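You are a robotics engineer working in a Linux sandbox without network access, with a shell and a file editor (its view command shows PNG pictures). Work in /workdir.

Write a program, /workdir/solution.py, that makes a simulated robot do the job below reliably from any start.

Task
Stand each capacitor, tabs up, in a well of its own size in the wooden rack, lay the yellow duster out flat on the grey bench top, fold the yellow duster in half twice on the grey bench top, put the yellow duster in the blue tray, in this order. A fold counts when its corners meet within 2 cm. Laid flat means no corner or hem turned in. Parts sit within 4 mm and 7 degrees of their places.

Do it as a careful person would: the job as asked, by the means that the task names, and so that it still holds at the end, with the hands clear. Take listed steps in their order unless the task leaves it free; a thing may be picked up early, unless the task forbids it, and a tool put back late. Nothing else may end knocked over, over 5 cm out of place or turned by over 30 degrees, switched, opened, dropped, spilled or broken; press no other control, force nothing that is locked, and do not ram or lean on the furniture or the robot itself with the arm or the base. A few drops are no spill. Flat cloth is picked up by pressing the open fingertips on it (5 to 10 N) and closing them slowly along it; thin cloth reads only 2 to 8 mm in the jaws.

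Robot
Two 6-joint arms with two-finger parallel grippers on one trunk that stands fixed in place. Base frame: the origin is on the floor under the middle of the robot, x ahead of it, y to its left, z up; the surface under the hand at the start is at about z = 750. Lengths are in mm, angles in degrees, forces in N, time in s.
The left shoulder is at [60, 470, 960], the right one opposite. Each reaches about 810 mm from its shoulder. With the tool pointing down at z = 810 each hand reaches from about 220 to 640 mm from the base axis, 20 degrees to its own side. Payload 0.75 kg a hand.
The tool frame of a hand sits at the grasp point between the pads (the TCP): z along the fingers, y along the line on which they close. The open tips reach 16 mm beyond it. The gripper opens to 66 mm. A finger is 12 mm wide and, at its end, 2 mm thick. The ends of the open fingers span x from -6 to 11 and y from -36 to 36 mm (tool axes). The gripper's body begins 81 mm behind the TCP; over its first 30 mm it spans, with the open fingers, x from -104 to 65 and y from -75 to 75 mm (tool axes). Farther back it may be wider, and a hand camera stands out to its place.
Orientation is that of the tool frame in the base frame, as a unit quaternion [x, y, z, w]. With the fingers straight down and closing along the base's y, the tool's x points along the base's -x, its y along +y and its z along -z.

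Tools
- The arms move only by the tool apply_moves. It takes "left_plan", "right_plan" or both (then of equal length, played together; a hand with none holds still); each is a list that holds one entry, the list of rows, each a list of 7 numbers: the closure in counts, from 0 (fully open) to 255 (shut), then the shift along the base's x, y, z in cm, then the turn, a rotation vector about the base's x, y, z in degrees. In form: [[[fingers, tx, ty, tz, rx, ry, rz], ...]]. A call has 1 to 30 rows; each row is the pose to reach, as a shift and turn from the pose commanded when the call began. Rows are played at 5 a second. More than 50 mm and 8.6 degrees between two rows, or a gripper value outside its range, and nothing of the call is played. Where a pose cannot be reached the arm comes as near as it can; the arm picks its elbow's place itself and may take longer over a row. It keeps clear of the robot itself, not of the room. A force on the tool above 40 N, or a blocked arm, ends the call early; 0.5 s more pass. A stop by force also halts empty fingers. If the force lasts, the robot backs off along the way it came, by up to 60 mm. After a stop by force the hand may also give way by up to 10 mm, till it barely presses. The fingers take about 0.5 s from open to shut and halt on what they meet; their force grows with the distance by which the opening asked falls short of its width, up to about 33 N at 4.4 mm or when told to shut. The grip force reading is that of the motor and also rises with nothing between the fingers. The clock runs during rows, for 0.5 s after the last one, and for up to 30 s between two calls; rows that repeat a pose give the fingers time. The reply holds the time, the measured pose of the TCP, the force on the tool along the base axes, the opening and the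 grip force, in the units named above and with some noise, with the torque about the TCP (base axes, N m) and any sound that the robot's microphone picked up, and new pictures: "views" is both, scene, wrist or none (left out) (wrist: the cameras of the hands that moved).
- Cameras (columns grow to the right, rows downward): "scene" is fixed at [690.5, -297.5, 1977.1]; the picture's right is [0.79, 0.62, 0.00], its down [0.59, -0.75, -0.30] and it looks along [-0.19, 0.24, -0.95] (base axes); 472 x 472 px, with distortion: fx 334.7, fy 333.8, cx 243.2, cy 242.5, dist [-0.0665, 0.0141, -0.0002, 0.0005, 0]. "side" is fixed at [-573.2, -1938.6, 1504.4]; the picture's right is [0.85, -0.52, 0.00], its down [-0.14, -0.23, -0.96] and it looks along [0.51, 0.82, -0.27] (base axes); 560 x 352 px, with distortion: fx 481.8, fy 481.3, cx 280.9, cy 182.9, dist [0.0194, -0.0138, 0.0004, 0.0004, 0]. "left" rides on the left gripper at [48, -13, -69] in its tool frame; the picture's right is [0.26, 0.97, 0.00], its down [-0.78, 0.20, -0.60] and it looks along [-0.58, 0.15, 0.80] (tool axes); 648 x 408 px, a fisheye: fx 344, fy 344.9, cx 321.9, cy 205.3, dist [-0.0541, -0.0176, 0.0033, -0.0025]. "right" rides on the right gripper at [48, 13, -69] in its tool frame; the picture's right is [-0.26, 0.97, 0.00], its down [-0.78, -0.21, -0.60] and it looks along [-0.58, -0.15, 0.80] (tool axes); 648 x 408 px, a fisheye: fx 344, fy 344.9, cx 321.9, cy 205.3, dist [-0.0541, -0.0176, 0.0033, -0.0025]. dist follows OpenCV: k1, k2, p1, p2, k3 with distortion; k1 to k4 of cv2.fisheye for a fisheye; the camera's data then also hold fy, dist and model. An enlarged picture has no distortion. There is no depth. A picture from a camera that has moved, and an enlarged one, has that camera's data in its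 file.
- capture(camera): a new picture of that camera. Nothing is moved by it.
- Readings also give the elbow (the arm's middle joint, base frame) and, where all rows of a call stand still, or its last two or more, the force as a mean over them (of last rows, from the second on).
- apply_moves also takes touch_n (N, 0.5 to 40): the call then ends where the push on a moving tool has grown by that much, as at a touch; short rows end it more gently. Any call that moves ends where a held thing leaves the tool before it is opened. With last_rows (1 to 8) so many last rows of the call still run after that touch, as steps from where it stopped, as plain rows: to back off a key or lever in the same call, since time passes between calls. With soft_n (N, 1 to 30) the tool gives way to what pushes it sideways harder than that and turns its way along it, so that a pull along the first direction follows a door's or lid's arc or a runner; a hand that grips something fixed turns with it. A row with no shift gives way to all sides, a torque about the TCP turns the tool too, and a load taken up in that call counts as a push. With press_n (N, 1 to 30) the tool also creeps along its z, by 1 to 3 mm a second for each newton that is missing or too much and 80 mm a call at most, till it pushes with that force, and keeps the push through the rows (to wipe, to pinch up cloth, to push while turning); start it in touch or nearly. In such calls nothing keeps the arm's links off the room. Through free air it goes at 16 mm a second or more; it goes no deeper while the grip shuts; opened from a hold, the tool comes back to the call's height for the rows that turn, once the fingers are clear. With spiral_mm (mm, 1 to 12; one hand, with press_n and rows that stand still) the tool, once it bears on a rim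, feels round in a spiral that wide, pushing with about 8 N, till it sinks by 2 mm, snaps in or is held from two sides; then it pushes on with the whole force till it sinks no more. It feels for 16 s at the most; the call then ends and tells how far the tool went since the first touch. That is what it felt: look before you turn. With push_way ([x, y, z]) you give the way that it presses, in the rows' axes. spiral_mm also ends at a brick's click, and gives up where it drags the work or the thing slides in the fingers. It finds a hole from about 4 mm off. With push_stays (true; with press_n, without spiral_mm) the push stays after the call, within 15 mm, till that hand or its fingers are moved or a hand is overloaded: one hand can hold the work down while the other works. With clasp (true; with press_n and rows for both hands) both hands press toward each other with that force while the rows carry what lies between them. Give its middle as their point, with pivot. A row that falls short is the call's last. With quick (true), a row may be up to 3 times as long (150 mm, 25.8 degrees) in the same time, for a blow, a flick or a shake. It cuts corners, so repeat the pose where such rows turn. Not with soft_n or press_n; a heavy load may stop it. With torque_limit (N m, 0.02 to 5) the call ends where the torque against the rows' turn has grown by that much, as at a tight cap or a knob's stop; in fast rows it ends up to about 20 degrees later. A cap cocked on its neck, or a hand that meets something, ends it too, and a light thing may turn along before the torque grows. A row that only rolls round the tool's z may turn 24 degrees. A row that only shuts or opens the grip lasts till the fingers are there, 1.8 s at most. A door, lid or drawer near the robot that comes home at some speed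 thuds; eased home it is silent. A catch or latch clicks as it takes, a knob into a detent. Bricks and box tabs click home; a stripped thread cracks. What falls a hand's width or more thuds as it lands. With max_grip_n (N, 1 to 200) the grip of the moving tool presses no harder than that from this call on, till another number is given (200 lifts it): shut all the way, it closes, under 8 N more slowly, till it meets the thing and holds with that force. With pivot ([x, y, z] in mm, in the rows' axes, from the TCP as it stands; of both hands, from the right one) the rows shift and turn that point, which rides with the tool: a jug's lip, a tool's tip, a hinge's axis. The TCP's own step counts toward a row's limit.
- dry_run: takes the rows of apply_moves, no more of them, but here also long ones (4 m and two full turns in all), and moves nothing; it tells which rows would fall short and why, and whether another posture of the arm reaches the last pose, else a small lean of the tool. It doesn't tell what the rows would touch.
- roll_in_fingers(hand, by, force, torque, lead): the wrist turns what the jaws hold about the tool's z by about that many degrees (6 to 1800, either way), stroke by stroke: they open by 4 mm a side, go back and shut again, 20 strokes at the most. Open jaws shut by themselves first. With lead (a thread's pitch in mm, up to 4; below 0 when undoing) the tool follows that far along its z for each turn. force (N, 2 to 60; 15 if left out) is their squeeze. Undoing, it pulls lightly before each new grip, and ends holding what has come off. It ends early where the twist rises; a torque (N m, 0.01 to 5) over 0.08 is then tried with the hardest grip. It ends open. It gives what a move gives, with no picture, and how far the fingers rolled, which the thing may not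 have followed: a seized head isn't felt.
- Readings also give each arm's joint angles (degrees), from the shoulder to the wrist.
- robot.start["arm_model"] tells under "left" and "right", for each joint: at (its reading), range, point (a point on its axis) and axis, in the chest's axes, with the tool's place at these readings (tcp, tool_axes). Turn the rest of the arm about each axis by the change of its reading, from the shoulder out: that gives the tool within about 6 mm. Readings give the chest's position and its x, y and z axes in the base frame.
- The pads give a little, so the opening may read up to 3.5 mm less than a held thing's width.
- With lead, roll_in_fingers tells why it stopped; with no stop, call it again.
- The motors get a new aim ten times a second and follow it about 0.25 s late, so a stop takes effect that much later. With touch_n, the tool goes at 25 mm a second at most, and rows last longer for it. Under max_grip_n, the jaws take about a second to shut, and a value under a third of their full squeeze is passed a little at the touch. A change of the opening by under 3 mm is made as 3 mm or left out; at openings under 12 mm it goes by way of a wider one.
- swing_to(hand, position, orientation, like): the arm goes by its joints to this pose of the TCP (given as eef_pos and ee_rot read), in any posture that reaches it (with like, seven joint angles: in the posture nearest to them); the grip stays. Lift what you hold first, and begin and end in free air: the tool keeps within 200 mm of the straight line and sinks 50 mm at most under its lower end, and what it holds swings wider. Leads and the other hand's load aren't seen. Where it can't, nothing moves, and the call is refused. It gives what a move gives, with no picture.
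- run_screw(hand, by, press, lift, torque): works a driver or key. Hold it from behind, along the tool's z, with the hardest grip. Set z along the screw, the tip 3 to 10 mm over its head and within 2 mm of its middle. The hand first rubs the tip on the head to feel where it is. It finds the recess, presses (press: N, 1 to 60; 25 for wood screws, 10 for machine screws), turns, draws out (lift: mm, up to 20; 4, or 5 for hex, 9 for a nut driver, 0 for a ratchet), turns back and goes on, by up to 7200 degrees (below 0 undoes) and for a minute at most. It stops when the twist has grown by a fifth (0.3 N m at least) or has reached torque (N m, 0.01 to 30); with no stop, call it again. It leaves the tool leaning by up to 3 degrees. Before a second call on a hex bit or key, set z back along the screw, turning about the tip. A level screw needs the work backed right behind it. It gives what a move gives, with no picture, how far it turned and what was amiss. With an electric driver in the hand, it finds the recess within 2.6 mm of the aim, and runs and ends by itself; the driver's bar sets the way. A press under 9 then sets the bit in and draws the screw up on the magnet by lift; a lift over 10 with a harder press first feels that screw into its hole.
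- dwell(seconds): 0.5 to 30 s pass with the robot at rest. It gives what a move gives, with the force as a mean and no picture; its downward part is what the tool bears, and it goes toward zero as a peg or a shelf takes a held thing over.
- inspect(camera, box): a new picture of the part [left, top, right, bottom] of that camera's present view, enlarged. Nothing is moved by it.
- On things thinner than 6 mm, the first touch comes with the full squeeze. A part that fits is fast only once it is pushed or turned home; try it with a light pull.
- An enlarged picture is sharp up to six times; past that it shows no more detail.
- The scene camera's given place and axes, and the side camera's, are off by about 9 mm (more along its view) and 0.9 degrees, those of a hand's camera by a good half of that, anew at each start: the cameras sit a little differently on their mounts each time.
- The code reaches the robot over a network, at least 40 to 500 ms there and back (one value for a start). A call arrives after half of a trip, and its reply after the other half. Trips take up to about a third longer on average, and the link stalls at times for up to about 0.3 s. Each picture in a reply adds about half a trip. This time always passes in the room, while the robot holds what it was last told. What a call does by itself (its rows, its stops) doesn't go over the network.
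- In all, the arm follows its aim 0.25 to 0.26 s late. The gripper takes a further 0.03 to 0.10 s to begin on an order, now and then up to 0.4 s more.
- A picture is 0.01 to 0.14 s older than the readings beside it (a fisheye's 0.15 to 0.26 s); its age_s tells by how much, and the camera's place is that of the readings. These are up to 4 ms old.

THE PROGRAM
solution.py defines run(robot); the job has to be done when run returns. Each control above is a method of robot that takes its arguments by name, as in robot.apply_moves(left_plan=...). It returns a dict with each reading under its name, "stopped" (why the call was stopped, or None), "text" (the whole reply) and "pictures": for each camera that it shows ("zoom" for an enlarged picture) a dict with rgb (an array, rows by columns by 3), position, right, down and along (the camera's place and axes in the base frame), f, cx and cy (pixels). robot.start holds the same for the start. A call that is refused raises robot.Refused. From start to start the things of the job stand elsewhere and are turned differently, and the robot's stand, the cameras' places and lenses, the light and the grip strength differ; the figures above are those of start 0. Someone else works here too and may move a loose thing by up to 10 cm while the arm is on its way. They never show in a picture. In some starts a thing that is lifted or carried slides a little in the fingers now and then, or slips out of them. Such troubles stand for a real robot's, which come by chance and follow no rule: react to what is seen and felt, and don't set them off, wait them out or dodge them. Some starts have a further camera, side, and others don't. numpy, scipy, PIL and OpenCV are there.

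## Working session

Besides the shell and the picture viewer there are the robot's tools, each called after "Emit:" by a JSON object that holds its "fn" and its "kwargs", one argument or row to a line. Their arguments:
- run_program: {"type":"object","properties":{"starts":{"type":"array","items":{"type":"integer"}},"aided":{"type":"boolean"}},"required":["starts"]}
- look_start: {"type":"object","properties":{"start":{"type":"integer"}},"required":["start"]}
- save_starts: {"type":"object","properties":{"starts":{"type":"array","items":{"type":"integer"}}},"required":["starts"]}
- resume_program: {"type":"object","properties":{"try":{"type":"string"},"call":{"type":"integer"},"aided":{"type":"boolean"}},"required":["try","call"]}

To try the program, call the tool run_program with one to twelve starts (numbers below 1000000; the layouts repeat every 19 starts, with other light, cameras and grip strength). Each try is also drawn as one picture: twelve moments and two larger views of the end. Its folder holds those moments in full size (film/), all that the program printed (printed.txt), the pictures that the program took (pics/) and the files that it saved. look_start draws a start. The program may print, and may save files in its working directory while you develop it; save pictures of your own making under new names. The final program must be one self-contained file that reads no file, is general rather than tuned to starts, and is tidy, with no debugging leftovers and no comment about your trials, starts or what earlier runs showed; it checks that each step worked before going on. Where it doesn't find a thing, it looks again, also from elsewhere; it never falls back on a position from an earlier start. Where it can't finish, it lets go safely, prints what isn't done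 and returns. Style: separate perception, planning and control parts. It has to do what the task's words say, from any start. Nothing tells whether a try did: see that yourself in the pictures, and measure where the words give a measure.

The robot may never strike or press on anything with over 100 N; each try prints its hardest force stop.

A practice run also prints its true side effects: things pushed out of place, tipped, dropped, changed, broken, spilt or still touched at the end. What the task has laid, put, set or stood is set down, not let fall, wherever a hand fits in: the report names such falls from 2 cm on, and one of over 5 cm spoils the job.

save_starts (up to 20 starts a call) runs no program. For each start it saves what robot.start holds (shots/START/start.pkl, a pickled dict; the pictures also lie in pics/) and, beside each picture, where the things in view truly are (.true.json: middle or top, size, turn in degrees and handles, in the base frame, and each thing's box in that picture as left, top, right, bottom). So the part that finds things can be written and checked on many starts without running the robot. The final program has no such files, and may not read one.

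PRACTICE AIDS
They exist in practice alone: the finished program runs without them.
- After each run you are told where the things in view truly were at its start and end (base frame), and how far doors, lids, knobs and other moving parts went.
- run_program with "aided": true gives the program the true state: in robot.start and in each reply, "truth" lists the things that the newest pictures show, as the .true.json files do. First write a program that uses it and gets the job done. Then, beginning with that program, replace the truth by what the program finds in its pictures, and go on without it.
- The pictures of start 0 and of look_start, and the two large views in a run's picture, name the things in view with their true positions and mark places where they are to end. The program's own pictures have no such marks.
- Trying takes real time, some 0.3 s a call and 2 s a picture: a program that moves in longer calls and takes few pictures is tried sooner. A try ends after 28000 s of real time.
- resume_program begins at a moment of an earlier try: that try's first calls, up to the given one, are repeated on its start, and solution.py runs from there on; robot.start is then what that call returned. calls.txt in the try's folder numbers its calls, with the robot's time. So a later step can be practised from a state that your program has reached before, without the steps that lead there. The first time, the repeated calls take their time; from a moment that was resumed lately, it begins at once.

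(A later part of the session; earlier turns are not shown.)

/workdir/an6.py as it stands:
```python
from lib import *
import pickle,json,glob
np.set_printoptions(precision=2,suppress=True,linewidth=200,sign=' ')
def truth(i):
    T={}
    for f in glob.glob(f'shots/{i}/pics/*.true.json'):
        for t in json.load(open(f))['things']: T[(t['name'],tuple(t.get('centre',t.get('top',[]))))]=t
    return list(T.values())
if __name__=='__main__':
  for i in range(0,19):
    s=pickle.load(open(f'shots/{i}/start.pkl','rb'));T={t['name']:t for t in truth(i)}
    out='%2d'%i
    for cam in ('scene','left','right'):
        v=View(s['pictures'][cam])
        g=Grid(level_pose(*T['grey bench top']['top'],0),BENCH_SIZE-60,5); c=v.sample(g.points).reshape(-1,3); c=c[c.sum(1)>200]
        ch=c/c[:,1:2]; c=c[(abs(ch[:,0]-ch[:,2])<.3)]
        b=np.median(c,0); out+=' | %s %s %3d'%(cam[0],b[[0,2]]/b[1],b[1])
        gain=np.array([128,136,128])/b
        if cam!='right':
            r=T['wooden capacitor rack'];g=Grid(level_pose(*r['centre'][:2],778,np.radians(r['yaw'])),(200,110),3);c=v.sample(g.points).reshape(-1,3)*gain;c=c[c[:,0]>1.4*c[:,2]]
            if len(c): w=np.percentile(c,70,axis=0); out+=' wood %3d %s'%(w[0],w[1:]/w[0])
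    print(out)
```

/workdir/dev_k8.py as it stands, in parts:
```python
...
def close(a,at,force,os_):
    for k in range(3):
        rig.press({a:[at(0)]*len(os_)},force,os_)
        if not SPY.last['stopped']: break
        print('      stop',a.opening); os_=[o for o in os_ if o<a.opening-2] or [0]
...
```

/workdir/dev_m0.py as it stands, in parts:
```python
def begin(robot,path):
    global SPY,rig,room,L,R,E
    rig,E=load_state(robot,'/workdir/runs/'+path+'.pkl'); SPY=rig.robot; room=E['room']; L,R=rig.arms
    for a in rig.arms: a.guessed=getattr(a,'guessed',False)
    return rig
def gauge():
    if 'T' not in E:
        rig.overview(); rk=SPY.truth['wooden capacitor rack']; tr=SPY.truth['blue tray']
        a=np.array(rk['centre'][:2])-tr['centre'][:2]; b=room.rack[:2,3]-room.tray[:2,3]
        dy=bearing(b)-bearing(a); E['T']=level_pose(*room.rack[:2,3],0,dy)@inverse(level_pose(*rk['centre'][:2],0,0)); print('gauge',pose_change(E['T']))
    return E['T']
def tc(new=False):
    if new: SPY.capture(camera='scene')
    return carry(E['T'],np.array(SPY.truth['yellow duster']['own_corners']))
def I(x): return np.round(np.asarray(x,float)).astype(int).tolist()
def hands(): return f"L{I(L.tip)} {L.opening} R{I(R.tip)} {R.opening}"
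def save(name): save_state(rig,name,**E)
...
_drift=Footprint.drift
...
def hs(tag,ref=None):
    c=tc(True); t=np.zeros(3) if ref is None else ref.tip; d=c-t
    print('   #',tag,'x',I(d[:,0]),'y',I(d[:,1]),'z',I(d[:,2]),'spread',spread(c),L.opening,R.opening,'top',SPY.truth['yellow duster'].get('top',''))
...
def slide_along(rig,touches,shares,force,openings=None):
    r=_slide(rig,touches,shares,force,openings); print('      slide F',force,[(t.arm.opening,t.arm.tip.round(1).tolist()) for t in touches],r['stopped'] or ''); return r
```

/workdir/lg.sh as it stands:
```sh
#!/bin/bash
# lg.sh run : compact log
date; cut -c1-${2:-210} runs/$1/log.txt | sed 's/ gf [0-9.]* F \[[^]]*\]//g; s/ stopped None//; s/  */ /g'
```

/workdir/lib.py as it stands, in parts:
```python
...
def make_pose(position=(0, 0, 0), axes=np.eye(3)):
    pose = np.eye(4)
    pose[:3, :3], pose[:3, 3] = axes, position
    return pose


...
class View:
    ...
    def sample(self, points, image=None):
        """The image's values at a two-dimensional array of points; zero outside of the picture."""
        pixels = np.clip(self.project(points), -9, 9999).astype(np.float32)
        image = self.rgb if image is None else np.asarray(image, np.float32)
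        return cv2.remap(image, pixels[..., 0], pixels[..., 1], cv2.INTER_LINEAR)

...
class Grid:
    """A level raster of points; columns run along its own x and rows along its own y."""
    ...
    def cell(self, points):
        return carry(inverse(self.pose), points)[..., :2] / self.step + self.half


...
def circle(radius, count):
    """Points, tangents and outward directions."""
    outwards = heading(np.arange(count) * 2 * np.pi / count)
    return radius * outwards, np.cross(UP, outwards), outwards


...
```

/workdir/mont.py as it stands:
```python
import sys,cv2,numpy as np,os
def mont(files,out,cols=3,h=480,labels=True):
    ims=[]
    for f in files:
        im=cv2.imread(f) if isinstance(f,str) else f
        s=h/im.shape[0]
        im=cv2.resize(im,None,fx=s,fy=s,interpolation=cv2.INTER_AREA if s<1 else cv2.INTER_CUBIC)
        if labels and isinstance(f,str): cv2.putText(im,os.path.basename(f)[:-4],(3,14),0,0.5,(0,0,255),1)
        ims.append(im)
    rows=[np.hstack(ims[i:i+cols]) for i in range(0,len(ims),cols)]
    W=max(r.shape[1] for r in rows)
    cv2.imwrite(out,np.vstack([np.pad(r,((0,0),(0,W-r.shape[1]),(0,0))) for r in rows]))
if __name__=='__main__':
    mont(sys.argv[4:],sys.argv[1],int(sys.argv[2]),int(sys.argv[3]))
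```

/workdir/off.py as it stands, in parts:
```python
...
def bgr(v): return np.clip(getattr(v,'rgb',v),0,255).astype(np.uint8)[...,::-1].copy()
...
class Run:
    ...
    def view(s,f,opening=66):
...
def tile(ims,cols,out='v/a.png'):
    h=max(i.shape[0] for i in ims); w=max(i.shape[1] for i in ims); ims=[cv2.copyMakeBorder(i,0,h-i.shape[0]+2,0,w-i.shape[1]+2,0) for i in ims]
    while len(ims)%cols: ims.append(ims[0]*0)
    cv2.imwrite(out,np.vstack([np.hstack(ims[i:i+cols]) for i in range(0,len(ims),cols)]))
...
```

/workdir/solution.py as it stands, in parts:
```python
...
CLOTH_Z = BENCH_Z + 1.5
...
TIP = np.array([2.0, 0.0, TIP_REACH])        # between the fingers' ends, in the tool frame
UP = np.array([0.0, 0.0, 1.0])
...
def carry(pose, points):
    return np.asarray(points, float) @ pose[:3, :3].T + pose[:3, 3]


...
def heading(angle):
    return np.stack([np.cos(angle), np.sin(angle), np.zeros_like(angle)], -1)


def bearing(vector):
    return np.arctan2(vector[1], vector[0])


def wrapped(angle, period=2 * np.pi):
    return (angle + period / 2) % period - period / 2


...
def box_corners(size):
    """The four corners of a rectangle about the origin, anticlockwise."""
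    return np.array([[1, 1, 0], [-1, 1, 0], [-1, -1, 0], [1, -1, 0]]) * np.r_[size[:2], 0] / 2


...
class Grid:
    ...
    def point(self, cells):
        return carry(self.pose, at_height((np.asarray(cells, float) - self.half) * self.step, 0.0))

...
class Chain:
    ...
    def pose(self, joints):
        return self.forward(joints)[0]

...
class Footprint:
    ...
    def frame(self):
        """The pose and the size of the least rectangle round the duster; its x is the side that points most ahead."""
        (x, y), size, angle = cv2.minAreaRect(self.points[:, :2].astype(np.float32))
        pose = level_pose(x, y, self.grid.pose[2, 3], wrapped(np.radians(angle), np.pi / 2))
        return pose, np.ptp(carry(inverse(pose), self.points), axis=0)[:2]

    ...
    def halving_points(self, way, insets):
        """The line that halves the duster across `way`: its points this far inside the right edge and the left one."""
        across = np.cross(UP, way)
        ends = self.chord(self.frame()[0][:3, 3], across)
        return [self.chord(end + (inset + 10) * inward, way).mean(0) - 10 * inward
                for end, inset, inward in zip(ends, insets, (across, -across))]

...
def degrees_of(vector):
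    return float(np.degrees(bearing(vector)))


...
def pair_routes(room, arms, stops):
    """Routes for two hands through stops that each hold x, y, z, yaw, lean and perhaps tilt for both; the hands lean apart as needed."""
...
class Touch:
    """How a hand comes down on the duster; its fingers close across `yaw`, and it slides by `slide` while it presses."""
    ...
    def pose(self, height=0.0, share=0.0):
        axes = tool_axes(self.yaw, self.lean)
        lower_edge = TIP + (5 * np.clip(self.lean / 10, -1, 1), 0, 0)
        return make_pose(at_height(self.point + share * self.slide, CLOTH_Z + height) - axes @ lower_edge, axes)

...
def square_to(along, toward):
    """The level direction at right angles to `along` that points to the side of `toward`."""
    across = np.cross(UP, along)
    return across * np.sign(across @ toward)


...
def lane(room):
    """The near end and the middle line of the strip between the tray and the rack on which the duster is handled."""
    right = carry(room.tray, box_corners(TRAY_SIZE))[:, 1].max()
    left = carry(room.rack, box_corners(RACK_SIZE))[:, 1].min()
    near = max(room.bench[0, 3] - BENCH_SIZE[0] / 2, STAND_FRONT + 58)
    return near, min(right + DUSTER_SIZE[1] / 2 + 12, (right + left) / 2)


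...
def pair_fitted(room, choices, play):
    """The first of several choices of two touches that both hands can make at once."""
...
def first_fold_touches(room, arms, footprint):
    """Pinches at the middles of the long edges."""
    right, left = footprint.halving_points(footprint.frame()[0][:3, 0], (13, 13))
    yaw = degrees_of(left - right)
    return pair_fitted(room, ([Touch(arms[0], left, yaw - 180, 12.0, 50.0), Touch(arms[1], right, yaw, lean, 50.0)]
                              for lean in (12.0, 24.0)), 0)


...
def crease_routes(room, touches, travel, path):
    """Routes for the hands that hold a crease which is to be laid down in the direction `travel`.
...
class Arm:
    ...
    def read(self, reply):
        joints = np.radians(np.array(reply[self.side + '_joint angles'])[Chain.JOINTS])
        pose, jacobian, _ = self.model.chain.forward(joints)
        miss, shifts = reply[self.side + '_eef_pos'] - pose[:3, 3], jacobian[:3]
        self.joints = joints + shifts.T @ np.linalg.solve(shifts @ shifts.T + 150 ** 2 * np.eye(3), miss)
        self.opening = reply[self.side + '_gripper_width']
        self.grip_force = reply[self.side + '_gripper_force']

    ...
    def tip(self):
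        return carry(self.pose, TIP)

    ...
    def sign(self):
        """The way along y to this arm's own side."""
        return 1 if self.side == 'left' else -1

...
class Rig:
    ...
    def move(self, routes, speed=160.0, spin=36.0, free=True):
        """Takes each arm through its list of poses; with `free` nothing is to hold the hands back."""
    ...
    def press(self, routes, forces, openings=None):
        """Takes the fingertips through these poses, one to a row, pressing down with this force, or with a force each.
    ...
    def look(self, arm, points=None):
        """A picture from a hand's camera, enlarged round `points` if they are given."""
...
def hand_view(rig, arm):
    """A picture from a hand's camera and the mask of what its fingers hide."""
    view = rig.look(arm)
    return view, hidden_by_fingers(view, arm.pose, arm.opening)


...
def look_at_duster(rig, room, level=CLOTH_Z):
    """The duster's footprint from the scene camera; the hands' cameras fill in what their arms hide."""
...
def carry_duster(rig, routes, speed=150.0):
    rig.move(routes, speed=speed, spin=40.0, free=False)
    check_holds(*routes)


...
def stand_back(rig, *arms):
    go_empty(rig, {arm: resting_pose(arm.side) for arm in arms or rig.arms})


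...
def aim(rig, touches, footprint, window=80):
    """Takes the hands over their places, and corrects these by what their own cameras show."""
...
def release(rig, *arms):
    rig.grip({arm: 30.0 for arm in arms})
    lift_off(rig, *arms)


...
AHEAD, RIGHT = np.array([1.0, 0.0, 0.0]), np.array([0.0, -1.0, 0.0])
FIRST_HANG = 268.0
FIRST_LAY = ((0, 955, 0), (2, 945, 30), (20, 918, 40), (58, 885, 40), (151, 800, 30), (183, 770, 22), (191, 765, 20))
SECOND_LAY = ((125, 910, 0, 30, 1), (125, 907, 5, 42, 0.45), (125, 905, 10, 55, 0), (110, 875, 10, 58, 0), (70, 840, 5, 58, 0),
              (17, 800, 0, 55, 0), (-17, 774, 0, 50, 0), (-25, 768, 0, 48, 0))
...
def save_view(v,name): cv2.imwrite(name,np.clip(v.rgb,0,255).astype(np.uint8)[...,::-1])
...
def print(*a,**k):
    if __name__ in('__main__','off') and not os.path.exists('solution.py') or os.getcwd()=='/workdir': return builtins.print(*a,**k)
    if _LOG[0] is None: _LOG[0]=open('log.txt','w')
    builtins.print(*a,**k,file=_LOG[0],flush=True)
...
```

```bash
cd /workdir
grep -n "def ticket" -A8 dev_k11.py; grep -n "def hand_view" -A8 src/j_survey.py; grep -n "def tool_axes" -A8 src/*.py; cat src/a_head.py; cat build.py sheet.py
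```

```text
1:def ticket():
2-    import glob
3-    for i in range(100):
4-        try: os.close(os.open('/tmp/ticket_%d'%i,os.O_CREAT|os.O_EXCL)); return i
5-        except FileExistsError: pass
6-def zoom(a):
7-    rig.look(a,carry(a.pose,box_surface((-25,-38,0),(25,38,16),100)))
8-def xpinch(a,xy,yaw,lean,opening,force,mode):
9-    at=lambda h:low(xy,751.5+h,yaw,lean)
11:def hand_view(rig, arm):
12-    """A picture from a hand's camera and the mask of what its fingers hide."""
13-    view = rig.look(arm)
14-    return view, hidden_by_fingers(view, arm.pose, arm.opening)
15-
16-
17-def rack_points(rack, margin=15.0):
18-    return carry(rack, box_corners(RACK_SIZE + 2 * margin))
19-
src/b_geometry.py:72:def tool_axes(yaw=0.0, lean=0.0, roll=0.0):
src/b_geometry.py-73-    """Fingers down with the camera facing `yaw`, the tips swung forward by `lean` and to the left by `roll` (degrees)."""
src/b_geometry.py-74-    yaw, lean, roll = np.radians([yaw, lean, roll])
src/b_geometry.py-75-    return turn((0, 0, yaw)) @ turn((0, -lean, 0)) @ turn((roll, 0, 0)) @ np.diag([-1.0, 1.0, -1.0])
src/b_geometry.py-76-
src/b_geometry.py-77-
src/b_geometry.py-78-def heading(angle):
src/b_geometry.py-79-    return np.stack([np.cos(angle), np.sin(angle), np.zeros_like(angle)], -1)
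src/b_geometry.py-80-
"""Rack the capacitors, lay the duster out flat, fold it twice and put it in the tray.

Parts of this file: geometry, perception, calibration, planning, control, and the job itself.
Lengths are in mm. Angles are in radians unless a name or a comment says degrees. Poses are 4 x 4 matrices.
"""
import copy
import itertools
from dataclasses import dataclass, field, replace

import cv2
import numpy as np
from scipy import ndimage
from scipy.optimize import least_squares
from scipy.spatial import cKDTree
from scipy.spatial.transform import Rotation

BENCH_Z = 750.0
BENCH_SIZE = np.array([680.0, 1040.0])
WALL_GAP = 15.0                              # between the bench's left edge and the wall
RACK_SIZE = np.array([230.0, 130.0, 28.0])
RACK_TOP_Z = BENCH_Z + RACK_SIZE[2]
LABEL_SIZE, LABEL_Y = (26.0, 9.0), -55.6     # the coloured mark before each pair of wells
WELL_DEPTH = 20.0
WELL_PLAY = 0.3                              # a well's radius less that of its capacitor
TRAY_SIZE = np.array([280.0, 230.0, 30.0])
TRAY_FLOOR_Z = BENCH_Z + 4.0
CARD_SIZE = np.array([193.0, 420.0, 265.0])  # the instruction card, which stands like a tent
CARD_RIDGE = 135.0                           # behind its front foot
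DUSTER_SIZE = np.array([392.0, 294.0])
CHECK, STRIPE = 48.7, 8.0                    # the duster's pattern: each check has a stripe along two of its sides
CLOTH_Z = BENCH_Z + 1.5
TAB_HEIGHT = 9.0
TIP_REACH = 16.0                             # of the fingertips beyond the TCP
FULL_OPENING = 66.0
PAD = np.array([2.0, 0.0, 8.0])              # where the fingers bear on a rigid thing, in the tool frame
TIP = np.array([2.0, 0.0, TIP_REACH])        # between the fingers' ends, in the tool frame
UP = np.array([0.0, 0.0, 1.0])


@dataclass(frozen=True)
class Kind:
    """A size of capacitor, and the place of its two wells along the rack."""
    name: str
    radius: float
    height: float
    lid: float                               # radius of the dark disc that bears the tabs
    well_x: float


KINDS = (Kind('blue', 12.5, 55.0, 10.2, -87.5), Kind('white', 15.0, 62.0, 12.7, -33.5),
         Kind('silver', 17.5, 70.0, 15.2, 24.5), Kind('black', 20.0, 76.7, 20.0, 86.5))
WELLS = tuple((kind, np.array([kind.well_x, y, 0.0])) for kind in KINDS for y in (35.5, -22.5))


class Trouble(Exception):
    """A step could not be done."""

import glob,sys
s=''.join(open(f).read() for f in sorted(glob.glob('/workdir/src/*.py')))
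open('/workdir/lib.py','w').write(s)
if len(sys.argv)>1:
    if sys.argv[1]=='lib': sys.exit()
    s+='\n'+open('/workdir/dev_common.py').read()+''.join('\n'+open(f).read() for f in sys.argv[1:])
open('/workdir/solution.py','w').write(s.rstrip()+'\n')
import sys,glob
from mont import mont
# sheet.py run cols h [pattern] [from] [to]
a=sys.argv; fs=sorted(glob.glob(f'runs/{a[1]}/pics/*.png'),key=lambda f:int(f.split('/')[-1].split('_')[0]))
if len(a)>4: fs=[f for f in fs if any(p in f.split('/')[-1] for p in a[4].split(','))]
if len(a)>5: fs=fs[int(a[5]):int(a[6]) if len(a)>6 else None]
print([f.split('/')[-1][:-4] for f in fs]); mont(fs,'v/a.png',int(a[2]),int(a[3]))
```

```bash
cd /workdir && rm -f /tmp/ticket_* && cat > dev_m4.py <<'E'
def ticket():
    for i in range(100):
        try: os.close(os.open('/tmp/ticket_%d'%i,os.O_CREAT|os.O_EXCL)); return i
        except FileExistsError: pass
def zoom(a,tag=''):
    v=rig.look(a,carry(a.pose,TIP)+36*box_corners(np.array([2.,2]))+5*UP); save_view(v,f'z{SPY.before+len(SPY.log):04d}_{tag}.png')
def material(fp,ts,pts,tag):
    out=[]
    for t,p in zip(ts,pts):
        d=_drift(fp,*hand_view(rig,t.arm),p,80)
        low=carry(t.arm.pose,TIP+(5*np.clip(t.lean/10,-1,1),0,0)); e=low-p-(0 if d is None else d); f=heading(np.radians(t.yaw))
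        roll=np.degrees(t.arm.pose[2,1])
        out.append(f"{t.arm.side[0]} drift {None if d is None else I(d[:2])} along {e@np.cross(UP,f):.1f} fwd {e@f:.1f} z {low[2]:.1f} roll {roll:.1f}")
    print('   mat',tag,' | '.join(out))
def pinch2(fp,ts,F,pics=''):
    pts=[t.point.copy() for t in ts]; aim(rig,ts,fp)
    rig.move({t.arm:[t.pose(15),t.pose(4)] for t in ts},speed=80,free=False); material(fp,ts,pts,'low')
    rig.press({t.arm:[t.pose()]*3 for t in ts},F); material(fp,ts,pts,'pressed')
    for t in ts:
        if t.arm.side[0] in pics: zoom(t.arm,'a')
    for _ in range(3):
        if not slide_along(rig,ts,[1],F,[0.])['stopped']: break
    for f in (2,-1): slide_along(rig,ts,[1]*3,f)
    carry_duster(rig,{t.arm:[t.pose(12,1)] for t in ts},speed=30)
    for t in ts:
        if t.arm.side[0] in pics: zoom(t.arm,'d')
def fold1(fp,offset,lay,F=7,op=50.):
    ts=first_fold_touches(room,rig.arms,fp)
    for t in ts: t.point=t.point+offset*fp.frame()[0][:3,0]; t.opening=op
    pinch2(fp,ts,F)
    x,y=(L.tip[0]+R.tip[0])/2,lane(room)[1]
    rise=[(x,790),(x-10,860),(x-60,950),(FIRST_HANG,955)]
    carry_duster(rig,crease_routes(room,ts,AHEAD,[(x,y,z,0,0,1) for x,z in rise]),110); hs('hang1',R)
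    carry_duster(rig,crease_routes(room,ts,AHEAD,[(FIRST_HANG+x,y,z,tilt,tilt,1) for x,z,tilt in lay]),110)
    release(rig,*rig.arms); stand_back(rig); fp=look_at_duster(rig,room); c=tc()
    print('FOLD1 top shorter by',I(c[[3,2],0]-c[[0,1],0]),'lateral',I(c[[3,2],1]-c[[0,1],1]))
    return fp
def fold2(fp,depth,op,F,lay=SECOND_LAY):
    far,near=fp.halving_points(fp.frame()[0][:3,1],(17,depth)); yaw=degrees_of(far-near)
    ts=pair_fitted(room,([Touch(L,far,yaw,3.,60.),Touch(R,near,yaw,lean,op)] for lean in (22.,26.,30.,34.)),0)
    pinch2(fp,ts,F,'r')
    (x,y,_),middle=(L.tip+R.tip)/2,lane(room)[1]
    path=[(x,middle+aside,*rest) for aside,*rest in lay]
    carry_duster(rig,crease_routes(room,ts,RIGHT,[(x,y,790,0,0,1),(x,y+5,830,0,5,1),(x,y+30,915,0,15,1),*path[:3]]),110); hs('hang2',R)
    carry_duster(rig,crease_routes(room,ts,RIGHT,path[2:]),100); hs('laid2',R)
    release(rig,*rig.arms); stand_back(rig); hs('FOLD2')
NOTILT=tuple((x,z,0) for x,z,t in FIRST_LAY)
def run(robot):
    k=ticket(); begin(robot,'053_start13/dragged'); gauge(); print('variant',k)
    fp=look_at_duster(rig,room)
    fp=[lambda:fold1(fp,-12.2,NOTILT),lambda:fold1(fp,2,FIRST_LAY)][k](); save('folded')
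    fold2(fp,3,50.,[9,7]); look_at_duster(rig,room,CLOTH_Z+5); save('folded2')
E
python3 build.py dev_m0.py dev_m4.py && python3 -c "import ast;ast.parse(open('solution.py').read())"
```

```text
(no output)
```

Emit:
{"fn": "resume_program", "kwargs": {
  "try": "runs/053_start13",
  "call": 406,
  "aided": true
}}

```text
start 13: the program ran to its end; ended at 749 s after 48 calls; force stops 0; side effects: none; picture: runs/068_start13/film.png
truly, at the start (base frame, mm): wooden capacitor rack middle [621.0, 366.0, 764.0], turned -72.0 degrees; blue capacitor middle [427.0, 353.0, 782.0], turned -123.0 degrees; blue capacitor middle [353.0, 551.0, 782.0], turned -109.0 degrees; white capacitor middle [352.0, 221.0, 785.0], turned -55.0 degrees; white capacitor middle [349.0, 462.0, 785.0], turned -62.0 degrees; silver capacitor middle [417.0, 456.0, 789.0], turned -81.0 degrees; silver capacitor middle [478.0, 445.0, 789.0], turned -80.0 degrees; black capacitor middle [476.0, 505.0, 793.0], turned -93.0 degrees; black capacitor middle [310.0, 282.0, 793.0], turned -96.0 degrees; yellow duster middle [431.0, 66.0, 768.0], its own corners [[517.0, 90.0, 751.0], [569.0, 37.0, 763.0], [298.0, 75.0, 752.0], [399.0, 164.0, 751.0]], 26% lying open; grey bench top top [600.0, 115.0, 750.0], turned 90.0 degrees; duster tray top [450.0, -250.0, 754.0], turned -90.0 degrees; blue tray middle [450.0, -250.0, 765.0], turned -90.0 degrees
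truly, at the end (base frame, mm): wooden capacitor rack middle [622.0, 366.0, 764.0], turned -72.0 degrees; blue capacitor middle [630.0, 461.0, 790.0], turned -113.0 degrees; blue capacitor middle [575.0, 443.0, 790.0], turned -139.0 degrees; white capacitor middle [592.0, 392.0, 793.0], turned -25.0 degrees; white capacitor middle [647.0, 409.0, 793.0], turned -52.0 degrees; silver capacitor middle [608.0, 337.0, 797.0], turned -89.0 degrees; silver capacitor middle [664.0, 354.0, 797.0], turned -111.0 degrees; black capacitor middle [682.0, 296.0, 801.0], turned -73.0 degrees; black capacitor middle [627.0, 278.0, 801.0], turned -117.0 degrees; yellow duster middle [388.0, 50.0, 755.0], its own corners [[295.0, 120.0, 751.0], [291.0, 122.0, 754.0], [301.0, 129.0, 755.0], [291.0, 102.0, 751.0]], 27% lying open; grey bench top top [600.0, 115.0, 750.0], turned 90.0 degrees; duster tray top [449.0, -251.0, 754.0], turned -90.0 degrees; blue tray middle [449.0, -251.0, 765.0], turned -90.0 degrees; wire brush middle [380.0, -750.0, 770.0], turned 160.0 degrees; steel motor plate middle [120.0, -750.0, 753.0], turned 90.0 degrees
```

Emit:
{"fn": "resume_program", "kwargs": {
  "try": "runs/053_start13",
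  "call": 406,
  "aided": true
}}

```text
start 13: the program ran to its end; ended at 753 s after 48 calls; force stops 0; side effects: none; picture: runs/069_start13/film.png
truly, at the start (base frame, mm): wooden capacitor rack middle [621.0, 366.0, 764.0], turned -72.0 degrees; blue capacitor middle [427.0, 353.0, 782.0], turned -123.0 degrees; blue capacitor middle [353.0, 551.0, 782.0], turned -109.0 degrees; white capacitor middle [352.0, 221.0, 785.0], turned -55.0 degrees; white capacitor middle [349.0, 462.0, 785.0], turned -62.0 degrees; silver capacitor middle [417.0, 456.0, 789.0], turned -81.0 degrees; silver capacitor middle [478.0, 445.0, 789.0], turned -80.0 degrees; black capacitor middle [476.0, 505.0, 793.0], turned -93.0 degrees; black capacitor middle [310.0, 282.0, 793.0], turned -96.0 degrees; yellow duster middle [431.0, 66.0, 768.0], its own corners [[517.0, 90.0, 751.0], [569.0, 37.0, 763.0], [298.0, 75.0, 752.0], [399.0, 164.0, 751.0]], 26% lying open; grey bench top top [600.0, 115.0, 750.0], turned 90.0 degrees; duster tray top [450.0, -250.0, 754.0], turned -90.0 degrees; blue tray middle [450.0, -250.0, 765.0], turned -90.0 degrees
truly, at the end (base frame, mm): wooden capacitor rack middle [622.0, 366.0, 764.0], turned -72.0 degrees; blue capacitor middle [630.0, 461.0, 790.0], turned -113.0 degrees; blue capacitor middle [575.0, 443.0, 790.0], turned -139.0 degrees; white capacitor middle [592.0, 392.0, 793.0], turned -25.0 degrees; white capacitor middle [647.0, 409.0, 793.0], turned -52.0 degrees; silver capacitor middle [608.0, 337.0, 797.0], turned -89.0 degrees; silver capacitor middle [664.0, 354.0, 797.0], turned -111.0 degrees; black capacitor middle [682.0, 296.0, 801.0], turned -73.0 degrees; black capacitor middle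 [627.0, 278.0, 801.0], turned -117.0 degrees; yellow duster middle [415.0, 64.0, 762.0], its own corners [[356.0, 24.0, 751.0], [400.0, 141.0, 751.0], [309.0, 144.0, 751.0], [282.0, 104.0, 751.0]], 29% lying open; grey bench top top [600.0, 115.0, 750.0], turned 90.0 degrees; duster tray top [449.0, -251.0, 754.0], turned -90.0 degrees; blue tray middle [449.0, -251.0, 765.0], turned -90.0 degrees; wire brush middle [380.0, -750.0, 770.0], turned 160.0 degrees; steel motor plate middle [120.0, -750.0, 753.0], turned 90.0 degrees
```

```bash
cd /workdir && ./lg.sh 068_start13 200 | grep -v "drift \["; ./lg.sh 068_start13 | grep mat;  ./lg.sh 069_start13 200 | grep -v "^ drift"
```

```text
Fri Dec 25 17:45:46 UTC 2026
variant 0
 look_at_duster call 408 t 675.8 area 117.7 frame [398, 301] [656, -132]/0.93/2 [268, 175]/0.92/1 [258, -117]/0.91/1 [661, 163]/0.88/1 truth [[657, -131, 751], [663, 165, 752], [269, 175, 751], [262,
 first_fold_touches call 408 t 675.8 ['left [465, 160] yaw -92 lean 12', 'right [457, -109] yaw 88 lean 12']
 aim call 411 t 681.8 ['left [453, 160] yaw -92 lean 12', 'right [445, -109] yaw 88 lean 12']
 slide F 7 [(2.4, [451.6, 156.5, 753.2]), (2.4, [444.4, -107.9, 751.9])] 
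 slide F 2 [(2.4, [451.6, 156.1, 753.5]), (2.4, [444.6, -107.6, 752.2])] 
 slide F -1 [(2.4, [452.4, 154.2, 755.4]), (2.4, [446.8, -104.9, 755.0])] 
 # hang1 x [0, -1, 1, -6] y [-27, 265, 275, -17] z [-181, -196, -165, -162] spread 302 2.4 2.4 top 
 look_at_duster call 429 t 710.0 area 58.2 frame [198, 309] [490, -129]/0.69/3 [292, -140]/0.53/2 [468, 164]/0.26/1 truth [[298, -139, 761], [275, 151, 753], [292, 163, 754], [296, -133, 759]]
FOLD1 top shorter by [-2, 17] lateral [6, 12]
STATE folded call 429 t 710.0 real 71
 aim call 432 t 715.2 ['left [460, 19] yaw 4 lean 12', 'right [285, 6] yaw 4 lean 19']
 slide F [9, 7] [(6.8, [460.2, 16.0, 754.1]), (4.1, [285.4, 3.8, 751.3])] 
 slide F 2 [(3.0, [461.5, 15.4, 754.3]), (3.8, [286.1, 4.0, 751.6])] 
 slide F -1 [(3.0, [465.7, 15.3, 758.2]), (3.5, [290.4, 4.8, 756.3])] 
 # hang2 x [-3, -1, 10, -5] y [-3, 11, 11, -11] z [-130, -128, -127, -110] spread 32 3.0 3.5 top 
 # laid2 x [5, 1, 11, 1] y [123, 125, 132, 105] z [-18, -15, -15, -18] spread 29 3.0 3.5 top 
 # FOLD2 x [297, 293, 303, 293] y [116, 118, 125, 98] z [751, 754, 755, 751] spread 29 30.0 30.5 top 
 look_at_duster call 454 t 748.1 area 30.1 frame [204, 154] [293, 124]/0.82/5 [285, -27]/0.38/2 truth [[297, 116, 751], [293, 118, 754], [303, 125, 755], [293, 98, 751]]
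STATE folded2 call 454 t 748.1 real 208
 mat low l drift [0, 0] along -0.2 fwd 1.0 z 754.8 roll 0.0 | r drift [-1, -1] along 1.7 fwd -0.4 z 754.4 roll 0.0
 mat pressed l drift [0, 0] along -0.5 fwd -0.6 z 752.4 roll 0.1 | r drift [-1, -2] along 1.0 fwd -1.9 z 751.2 roll -0.2
 mat low l drift [7, 0] along 2.0 fwd -1.9 z 755.8 roll 0.3 | r drift [1, 1] along -3.7 fwd -1.0 z 754.2 roll -0.4
 mat pressed l drift [5, 0] along 1.0 fwd -2.7 z 753.3 roll -0.3 | r drift [0, 1] along -4.4 fwd -3.7 z 750.1 roll -0.0
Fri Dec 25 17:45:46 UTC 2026
variant 1
 look_at_duster call 408 t 675.8 area 117.7 frame [398, 301] [656, -132]/0.93/2 [268, 175]/0.92/1 [258, -117]/0.91/1 [661, 163]/0.88/1 truth [[657, -131, 751], [663, 165, 752], [269, 175, 751], [262,
 first_fold_touches call 408 t 675.8 ['left [465, 160] yaw -92 lean 12', 'right [457, -109] yaw 88 lean 12']
 aim call 411 t 681.7 ['left [467, 159] yaw -92 lean 12', 'right [459, -109] yaw 88 lean 12']
 mat low l drift [0, 0] along 1.0 fwd 0.7 z 756.0 roll 0.2 | r drift [0, 0] along 2.5 fwd -0.7 z 754.0 roll -0.1
 mat pressed l drift [0, 0] along -0.2 fwd -1.1 z 752.5 roll 0.2 | r drift [0, -2] along 2.2 fwd -1.4 z 751.2 roll -0.2
 slide F 7 [(5.4, [465.9, 157.0, 753.4]), (2.4, [459.3, -108.7, 751.9])] 
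 slide F 2 [(4.9, [465.5, 155.8, 753.7]), (2.4, [459.4, -108.2, 752.2])] 
 slide F -1 [(2.4, [466.8, 153.9, 755.5]), (2.4, [461.0, -104.5, 755.1])] 
 # hang1 x [6, 18, 23, -9] y [-15, 277, 285, -4] z [-184, -175, -164, -181] spread 301 2.4 2.4 top 
 look_at_duster call 429 t 714.8 area 59.7 frame [200, 309] [472, -131]/0.78/2 [478, 163]/0.63/0 [298, 173]/0.50/0 truth [[283, -132, 752], [294, 164, 754], [300, 177, 752], [281, -117, 760]]
FOLD1 top shorter by [-2, 6] lateral [15, 13]
STATE folded call 429 t 714.8 real 118
 aim call 432 t 720.0 ['left [462, 21] yaw 1 lean 12', 'right [284, 18] yaw 1 lean 19']
 mat low l drift [2, -1] along 1.8 fwd -2.4 z 754.1 roll 0.3 | r drift [0, 0] along -1.3 fwd -1.6 z 754.6 roll -0.4
 mat pressed l drift [3, -1] along 1.1 fwd -5.6 z 753.4 roll -0.3 | r drift [-1, 0] along -2.6 fwd -4.5 z 749.7 roll -0.3
 slide F [9, 7] [(7.8, [461.1, 19.2, 753.9]), (1.4, [283.6, 13.9, 750.8])] 
 slide F 2 [(7.3, [462.0, 18.6, 754.3]), (1.4, [285.2, 14.2, 751.1])] 
 slide F -1 [(2.2, [467.7, 16.5, 760.0]), (1.1, [288.2, 17.4, 757.3])] 
 # hang2 x [95, 114, 40, -5] y [-109, -4, 4, -1] z [-153, -147, -140, -110] spread 153 1.9 1.1 top 
 # laid2 x [72, 117, 29, -2] y [28, 145, 147, 110] z [-16, -16, -16, -16] spread 127 1.9 1.1 top 
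 # FOLD2 x [358, 402, 311, 284] y [20, 137, 140, 100] z [751, 751, 751, 751] spread 129 30.0 30.2 top 
 look_at_duster call 454 t 752.6 area 32.3 frame [253, 164] [312, 140]/0.45/1 [540, 99]/0.42/3 [293, -25]/0.11/1 truth [[358, 20, 751], [402, 137, 751], [311, 140, 751], [284, 100, 751]]
STATE folded2 call 454 t 752.6 real 273
```

```bash
cd /workdir && ./lg.sh 053_start13 200 | tail -22; ./lg.sh 054_start13 200 | head -14; ls runs/068_start13/pics runs/068_start13; cat runs/068_start13/calls.txt | sed -n 405,430p
```

```text
 lifted t 694.3 l op 2.7 tip [ 467.5 151.1 766. ] r op 2.4 tip [ 462.1 -105.9 762.3]
w 257.1113737849759
up call 415 t 697.4 corners [[487, -121, 761], [488, 167, 766], [484, 167, 762], [477, -122, 765]] open 0.05 top 961.0 L [ 487. 154. 947.] 2.7 R [ 489. -107. 942.] 2.4
 down t 701.8 l op 3.0 tip [ 295.2 152.7 763.5] r op 2.2 tip [ 295.7 -104.1 761.8]
folded call 419 t 708.0 corners [[479, -122, 751], [476, 173, 753], [474, 173, 751], [471, -124, 751]] open 0.51 top 768.0 L [ 257. 499. 1024.] 30.0 R [ 277. -440. 1001.] 30.2
STATE folded call 419 t 708.0 real 183
 pressed t 716.5 l op 59.9 tip [ 457.5 25.3 753.6] r op 60.2 tip [ 298.5 25.4 753. ]
 closed t 722.2 l op 6.5 tip [ 457. 24.2 753.6] r op 3.5 tip [ 299. 24.7 752.7]
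 eased 2 t 723.5 l op 6.2 tip [ 457.4 24.2 753.7] r op 3.5 tip [ 301.3 24.3 753. ]
 eased -1 t 724.8 l op 3.0 tip [ 462.7 20. 763.9] r op 3.5 tip [ 305.9 25.2 756. ]
 lifted t 726.7 l op 3.0 tip [ 459.1 21.9 765.1] r op 3.5 tip [ 302.1 24.4 763.3]
LR call 427 t 726.7 corners [[484, -101, 751], [484, 146, 753], [482, 146, 751], [477, -105, 751]] open 0.45 top 782.0 L [ 459. 22. 765.] 3.0 R [ 302. 24. 763.] 3.5
 up t 730.8 l op 3.0 tip [ 452.9 133.6 911.9] r op 3.5 tip [ 297. 135.4 909.8]
up call 429 t 730.8 corners [[478, 118, 783], [472, 153, 785], [472, 152, 781], [464, 144, 778]] open 0.08 top 928.0 L [ 453. 134. 912.] 3.0 R [ 297. 135. 910.] 3.5
STATE up call 432 t 730.8 real 281
 down t 735.4 l op 3.0 tip [451.5 -7.5 762.6] r op 3.5 tip [296.1 -7. 766.1]
down call 434 t 735.4 corners [[482, 92, 753], [473, 120, 755], [475, 119, 751], [466, 114, 751]] open 0.24 top 783.0 L [451. -8. 763.] 3.0 R [296. -7. 766.] 3.5
STATE down call 436 t 735.4 real 310
folded call 439 t 742.5 corners [[482, 93, 754], [473, 121, 755], [475, 120, 751], [466, 114, 751]] open 0.26 top 772.0 L [ 258. 499. 1021.] 30.0 R [ 278. -441. 1004.] 30.5
STATE folded2 call 440 t 742.5 real 320
end call 441 t 742.5 corners [[482, 93, 754], [473, 121, 755], [475, 120, 751], [466, 114, 751]] open 0.26 top 772.0 L [ 258. 499. 1021.] 30.0 R [ 278. -441. 1004.] 30.5
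 spread 29
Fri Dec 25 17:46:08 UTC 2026
 pressed t 683.9 l op 50.2 tip [ 464.9 151.1 753.5] r op 49.7 tip [ 459.4 -108.9 752.1]
 closed t 689.6 l op 4.6 tip [ 464.4 151.7 753.5] r op 5.9 tip [ 459.4 -109.1 752. ]
 eased 2 t 691.4 l op 2.4 tip [ 464.4 151.6 753.7] r op 2.4 tip [ 459.3 -108.7 752.3]
 eased -1 t 692.7 l op 2.4 tip [ 464.6 149.8 755. ] r op 2.4 tip [ 460.9 -106.2 754.9]
 lifted t 694.8 l op 2.4 tip [ 465.5 150.9 766. ] r op 2.4 tip [ 459.1 -106.2 763. ]
w 257.1898117764669
up call 416 t 699.1 corners [[275, -126, 784], [268, 162, 776], [266, 166, 772], [243, -119, 782]] open 0.06 top 972.0 L [ 272. 155. 955.] 2.4 R [ 272. -105. 954.] 2.4
folded call 420 t 709.0 corners [[300, -132, 753], [293, 166, 751], [279, 168, 752], [286, -126, 762]] open 0.5 top 767.0 L [ 259. 499. 1024.] 30.5 R [ 278. -442. 1003.] 30.2
STATE folded call 420 t 709.0 real 66
runs/068_start13:
calls.txt
film
film.png
folded.pkl
folded2.pkl
log.txt
pics
printed.txt
solution.py
z0439_a.png
z0444_d.png

runs/068_start13/pics:
466_zoom.json
466_zoom.png
467_scene.json
467_scene.png
468_zoom.json
468_zoom.png
470_left.json
470_left.png
471_right.json
471_right.png
473_left.json
473_left.png
474_right.json
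474_right.png
476_left.json
476_left.png
477_right.json
477_right.png
483_scene.json
483_scene.png
488_scene.json
488_scene.png
489_zoom.json
489_zoom.png
491_left.json
491_left.png
492_right.json
492_right.png
494_left.json
494_left.png
495_right.json
495_right.png
497_left.json
497_left.png
498_right.json
498_right.png
499_zoom.json
499_zoom.png
504_zoom.json
504_zoom.png
506_scene.json
506_scene.png
508_scene.json
508_scene.png
512_scene.json
512_scene.png
513_scene.json
513_scene.png
514_zoom.json
514_zoom.png
405 675.7 s apply_moves
406 675.8 s inspect
407 676.1 s capture
408 676.4 s inspect
409 681.8 s apply_moves
410 682.0 s capture
411 682.2 s capture
412 684.5 s apply_moves
413 684.7 s capture
414 685.0 s capture
415 686.4 s apply_moves
416 686.6 s capture
417 686.8 s capture
418 689.2 s apply_moves
419 690.5 s apply_moves
420 691.8 s apply_moves
421 693.5 s apply_moves
422 697.9 s apply_moves
423 698.1 s capture
424 702.1 s apply_moves
425 703.2 s apply_moves
426 705.1 s apply_moves
427 710.0 s apply_moves
428 710.2 s capture
429 710.5 s inspect
430 715.2 s apply_moves
```

```bash
cd /workdir && cat > an46.py <<'E'
from off import *
r=Run('068_start13','folded'); r2=Run('069_start13','folded')
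ims=[]
def rect(v,c,size,step,hid=None):
    g=Grid(make_pose((*c,CLOTH_Z)),size,step); im=bgr(v.sample(g.points,v.rgb)); 
    return g,im
def up(im): return np.ascontiguousarray(im.transpose(1,0,2)[::-1,::-1])
for run,f in((r,'489_zoom'),(r2,'489_zoom')):
    v=run.view(run.dir+'/pics/'+f+'.png'); g,im=rect(v,(385,20),(260,360),0.6); ims.append(up(im))
for f,p in(('476_left',(453,160)),('477_right',(445,-109))):
    v=r.view(r.dir+'/pics/'+f+'.png',50); g,im=rect(v,p,(130,180),0.3)
    for s in(-25,0,25):
        q=g.cell(carry(v.tool,TIP+(0,s,0))).round().astype(int); cv2.circle(im,tuple(q.tolist()),4,(255,0,0),-1)
    ims.append(up(im))
tile(ims,2)
E
python3 build.py lib; python3 an46.py
```

```text
(no output)
```

View /workdir/v/a.png

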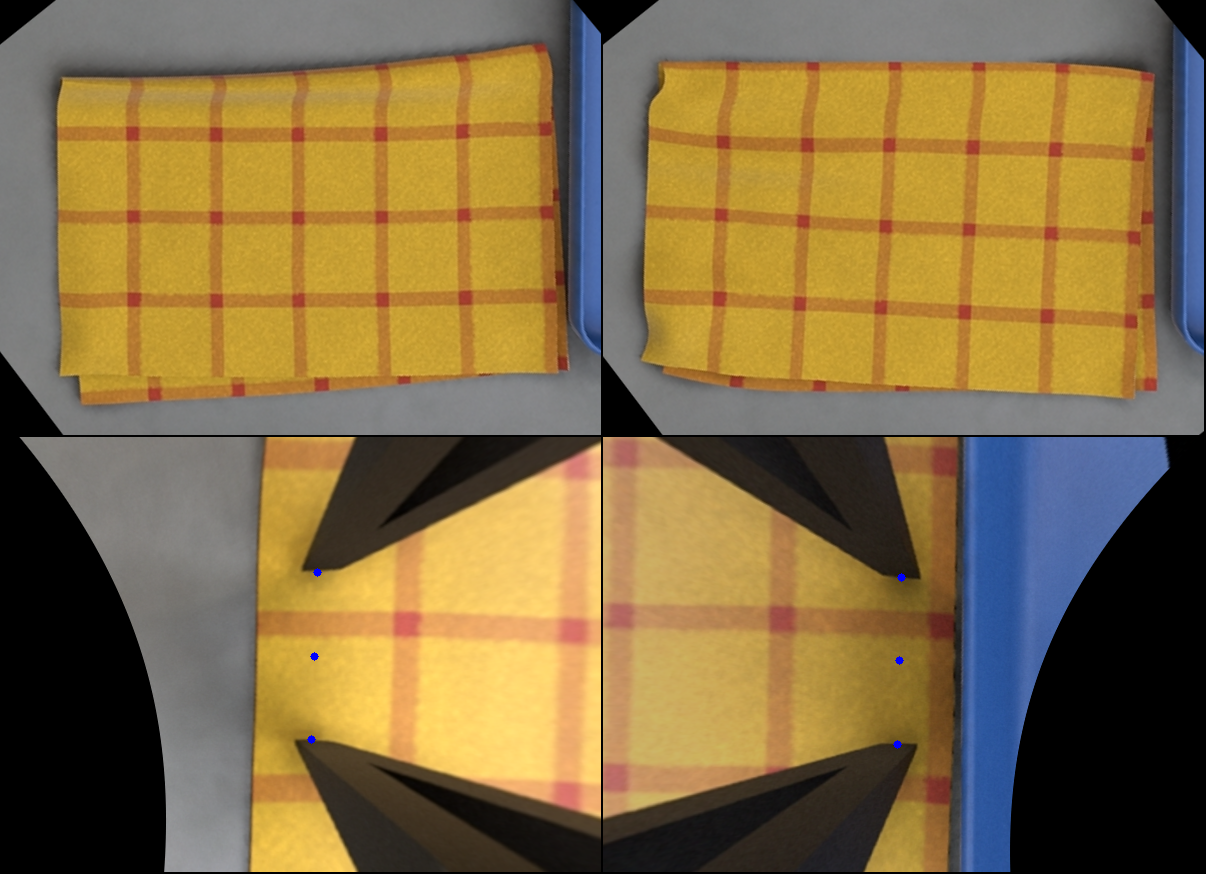

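```bash
cd /workdir && rm -f /tmp/ticket_* && python3 - <<'E'
s=open('dev_m4.py').read()
s=s[:s.index('def fold1')]+'''
def routes(ts,travel,path,slack=0.):
    arms=[t.arm for t in ts]; between=ts[0].point-ts[1].point; along=square_to(travel,between)
    span=np.linalg.norm(carry(ts[0].pose(),TIP)-carry(ts[1].pose(),TIP))-slack
    half,swing=span/2*along,np.degrees(wrapped(bearing(along)-bearing(between)))
    backs=[-np.sign(heading(np.radians(t.yaw+90))@travel) for t in ts]
    return pair_routes(room,arms,[[np.r_[stop[:3]+way*half,t.yaw+swing,t.lean*stop[5],back*tilt] for t,way,back,tilt in zip(ts,(1,-1),backs,stop[3:5])] for stop in np.array(path,float)])
def fold1(fp,offset,lay,F=7,op=59.,depth=19,slack=0.):
    right,left=fp.halving_points(fp.frame()[0][:3,0],(depth,depth)); yaw=degrees_of(left-right)
    ts=pair_fitted(room,([Touch(L,left,yaw-180,12.,op),Touch(R,right,yaw,lean,op)] for lean in (12.,24.)),0)
    for t in ts: t.point=t.point+offset*fp.frame()[0][:3,0]
    pinch2(fp,ts,F)
    x,y=(L.tip[0]+R.tip[0])/2,lane(room)[1]+8
    rise=[(x,790),(x-10,860),(x-60,950),(FIRST_HANG,955)]
    carry_duster(rig,routes(ts,AHEAD,[(x,y,z,0,0,1) for x,z in rise],slack),110); hs('hang1',R); print('   ',hands()); zoom(L,'h');zoom(R,'h')
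    carry_duster(rig,routes(ts,AHEAD,[(FIRST_HANG+x,y,z,tilt,tilt,1) for x,z,tilt in lay],slack),110)
    release(rig,*rig.arms); stand_back(rig); fp=look_at_duster(rig,room); c=tc()
    print('FOLD1 top shorter by',I(c[[3,2],0]-c[[0,1],0]),'lateral',I(c[[3,2],1]-c[[0,1],1]))
    return fp
def fold2(fp,depth,op,F,lay=SECOND_LAY,share=.5):
    far,near=fp.halving_points(fp.frame()[0][:3,1],(17,depth)); c=tc()
    near[1]=share*c[2:,1].mean()+(1-share)*c[:2,1].mean(); yaw=degrees_of(far-near)
    ts=pair_fitted(room,([Touch(L,far,yaw,3.,60.),Touch(R,near,yaw,lean,op)] for lean in (22.,26.,30.,34.)),0)
    pinch2(fp,ts,F,'r')
    (x,y,_),middle=(L.tip+R.tip)/2,lane(room)[1]
    path=[(x,middle+aside,*rest) for aside,*rest in lay]
    carry_duster(rig,routes(ts,RIGHT,[(x,y,790,0,0,1),(x,y+5,830,0,5,1),(x,y+30,915,0,15,1),*path[:3]],3),110); hs('hang2',R); print('   ',hands())
    carry_duster(rig,routes(ts,RIGHT,path[2:],3),100); hs('laid2',R)
    release(rig,*rig.arms); stand_back(rig); hs('FOLD2')
NOTILT=tuple((x,z,0) for x,z,t in FIRST_LAY)
def run(robot):
    k=ticket(); begin(robot,'053_start13/dragged'); gauge(); print('variant',k)
    fp=look_at_duster(rig,room)
    fp=[lambda:fold1(fp,-11.2,NOTILT),lambda:fold1(fp,1,FIRST_LAY)][k](); save('folded'); c=tc()
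    if np.abs(c[[3,2],1]-c[[0,1],1]).mean()>6: return
    fold2(fp,6.5,59.,[9,7]); look_at_duster(rig,room,CLOTH_Z+5); save('folded2')
'''
open('dev_m4.py','w').write(s)
E
python3 build.py dev_m0.py dev_m4.py && python3 -c "import ast;ast.parse(open('solution.py').read())"
```

```text
(no output)
```

Emit:
{"fn": "resume_program", "kwargs": {
  "try": "runs/053_start13",
  "call": 406,
  "aided": true
}}

```text
start 13: the program ran to its end; ended at 716 s after 25 calls; force stops 0; side effects: none; picture: runs/070_start13/film.png
truly, at the start (base frame, mm): wooden capacitor rack middle [621.0, 366.0, 764.0], turned -72.0 degrees; blue capacitor middle [427.0, 353.0, 782.0], turned -123.0 degrees; blue capacitor middle [353.0, 551.0, 782.0], turned -109.0 degrees; white capacitor middle [352.0, 221.0, 785.0], turned -55.0 degrees; white capacitor middle [349.0, 462.0, 785.0], turned -62.0 degrees; silver capacitor middle [417.0, 456.0, 789.0], turned -81.0 degrees; silver capacitor middle [478.0, 445.0, 789.0], turned -80.0 degrees; black capacitor middle [476.0, 505.0, 793.0], turned -93.0 degrees; black capacitor middle [310.0, 282.0, 793.0], turned -96.0 degrees; yellow duster middle [431.0, 66.0, 768.0], its own corners [[517.0, 90.0, 751.0], [569.0, 37.0, 763.0], [298.0, 75.0, 752.0], [399.0, 164.0, 751.0]], 26% lying open; grey bench top top [600.0, 115.0, 750.0], turned 90.0 degrees; duster tray top [450.0, -250.0, 754.0], turned -90.0 degrees; blue tray middle [450.0, -250.0, 765.0], turned -90.0 degrees
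truly, at the end (base frame, mm): wooden capacitor rack middle [622.0, 366.0, 764.0], turned -72.0 degrees; blue capacitor middle [630.0, 461.0, 790.0], turned -113.0 degrees; blue capacitor middle [575.0, 443.0, 790.0], turned -139.0 degrees; white capacitor middle [592.0, 392.0, 793.0], turned -25.0 degrees; white capacitor middle [647.0, 409.0, 793.0], turned -52.0 degrees; silver capacitor middle [608.0, 337.0, 797.0], turned -89.0 degrees; silver capacitor middle [664.0, 354.0, 797.0], turned -111.0 degrees; black capacitor middle [682.0, 296.0, 801.0], turned -73.0 degrees; black capacitor middle [627.0, 278.0, 801.0], turned -117.0 degrees; yellow duster middle [381.0, 36.0, 752.0], its own corners [[292.0, -121.0, 752.0], [283.0, 174.0, 756.0], [310.0, 199.0, 752.0], [274.0, -94.0, 759.0]], 52% lying open; grey bench top top [600.0, 115.0, 750.0], turned 90.0 degrees; duster tray top [449.0, -251.0, 754.0], turned -90.0 degrees; blue tray middle [449.0, -251.0, 765.0], turned -90.0 degrees; wire brush middle [380.0, -750.0, 770.0], turned 160.0 degrees; steel motor plate middle [120.0, -750.0, 753.0], turned 90.0 degrees
```

Emit:
{"fn": "resume_program", "kwargs": {
  "try": "runs/053_start13",
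  "call": 406,
  "aided": true
}}

```text
start 13: the program ran to its end; ended at 754 s after 50 calls; force stops 0; side effects: none; picture: runs/071_start13/film.png
truly, at the start (base frame, mm): wooden capacitor rack middle [621.0, 366.0, 764.0], turned -72.0 degrees; blue capacitor middle [427.0, 353.0, 782.0], turned -123.0 degrees; blue capacitor middle [353.0, 551.0, 782.0], turned -109.0 degrees; white capacitor middle [352.0, 221.0, 785.0], turned -55.0 degrees; white capacitor middle [349.0, 462.0, 785.0], turned -62.0 degrees; silver capacitor middle [417.0, 456.0, 789.0], turned -81.0 degrees; silver capacitor middle [478.0, 445.0, 789.0], turned -80.0 degrees; black capacitor middle [476.0, 505.0, 793.0], turned -93.0 degrees; black capacitor middle [310.0, 282.0, 793.0], turned -96.0 degrees; yellow duster middle [431.0, 66.0, 768.0], its own corners [[517.0, 90.0, 751.0], [569.0, 37.0, 763.0], [298.0, 75.0, 752.0], [399.0, 164.0, 751.0]], 26% lying open; grey bench top top [600.0, 115.0, 750.0], turned 90.0 degrees; duster tray top [450.0, -250.0, 754.0], turned -90.0 degrees; blue tray middle [450.0, -250.0, 765.0], turned -90.0 degrees
truly, at the end (base frame, mm): wooden capacitor rack middle [622.0, 366.0, 764.0], turned -72.0 degrees; blue capacitor middle [630.0, 461.0, 790.0], turned -113.0 degrees; blue capacitor middle [575.0, 443.0, 790.0], turned -139.0 degrees; white capacitor middle [592.0, 392.0, 793.0], turned -25.0 degrees; white capacitor middle [647.0, 409.0, 793.0], turned -52.0 degrees; silver capacitor middle [608.0, 337.0, 797.0], turned -89.0 degrees; silver capacitor middle [664.0, 354.0, 797.0], turned -111.0 degrees; black capacitor middle [682.0, 296.0, 801.0], turned -73.0 degrees; black capacitor middle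 [627.0, 278.0, 801.0], turned -117.0 degrees; yellow duster middle [398.0, 58.0, 764.0], its own corners [[371.0, 76.0, 751.0], [393.0, 149.0, 769.0], [302.0, 120.0, 751.0], [305.0, 120.0, 751.0]], 28% lying open; grey bench top top [600.0, 115.0, 750.0], turned 90.0 degrees; duster tray top [449.0, -251.0, 754.0], turned -90.0 degrees; blue tray middle [449.0, -251.0, 765.0], turned -90.0 degrees; wire brush middle [380.0, -750.0, 770.0], turned 160.0 degrees; steel motor plate middle [120.0, -750.0, 753.0], turned 90.0 degrees
```

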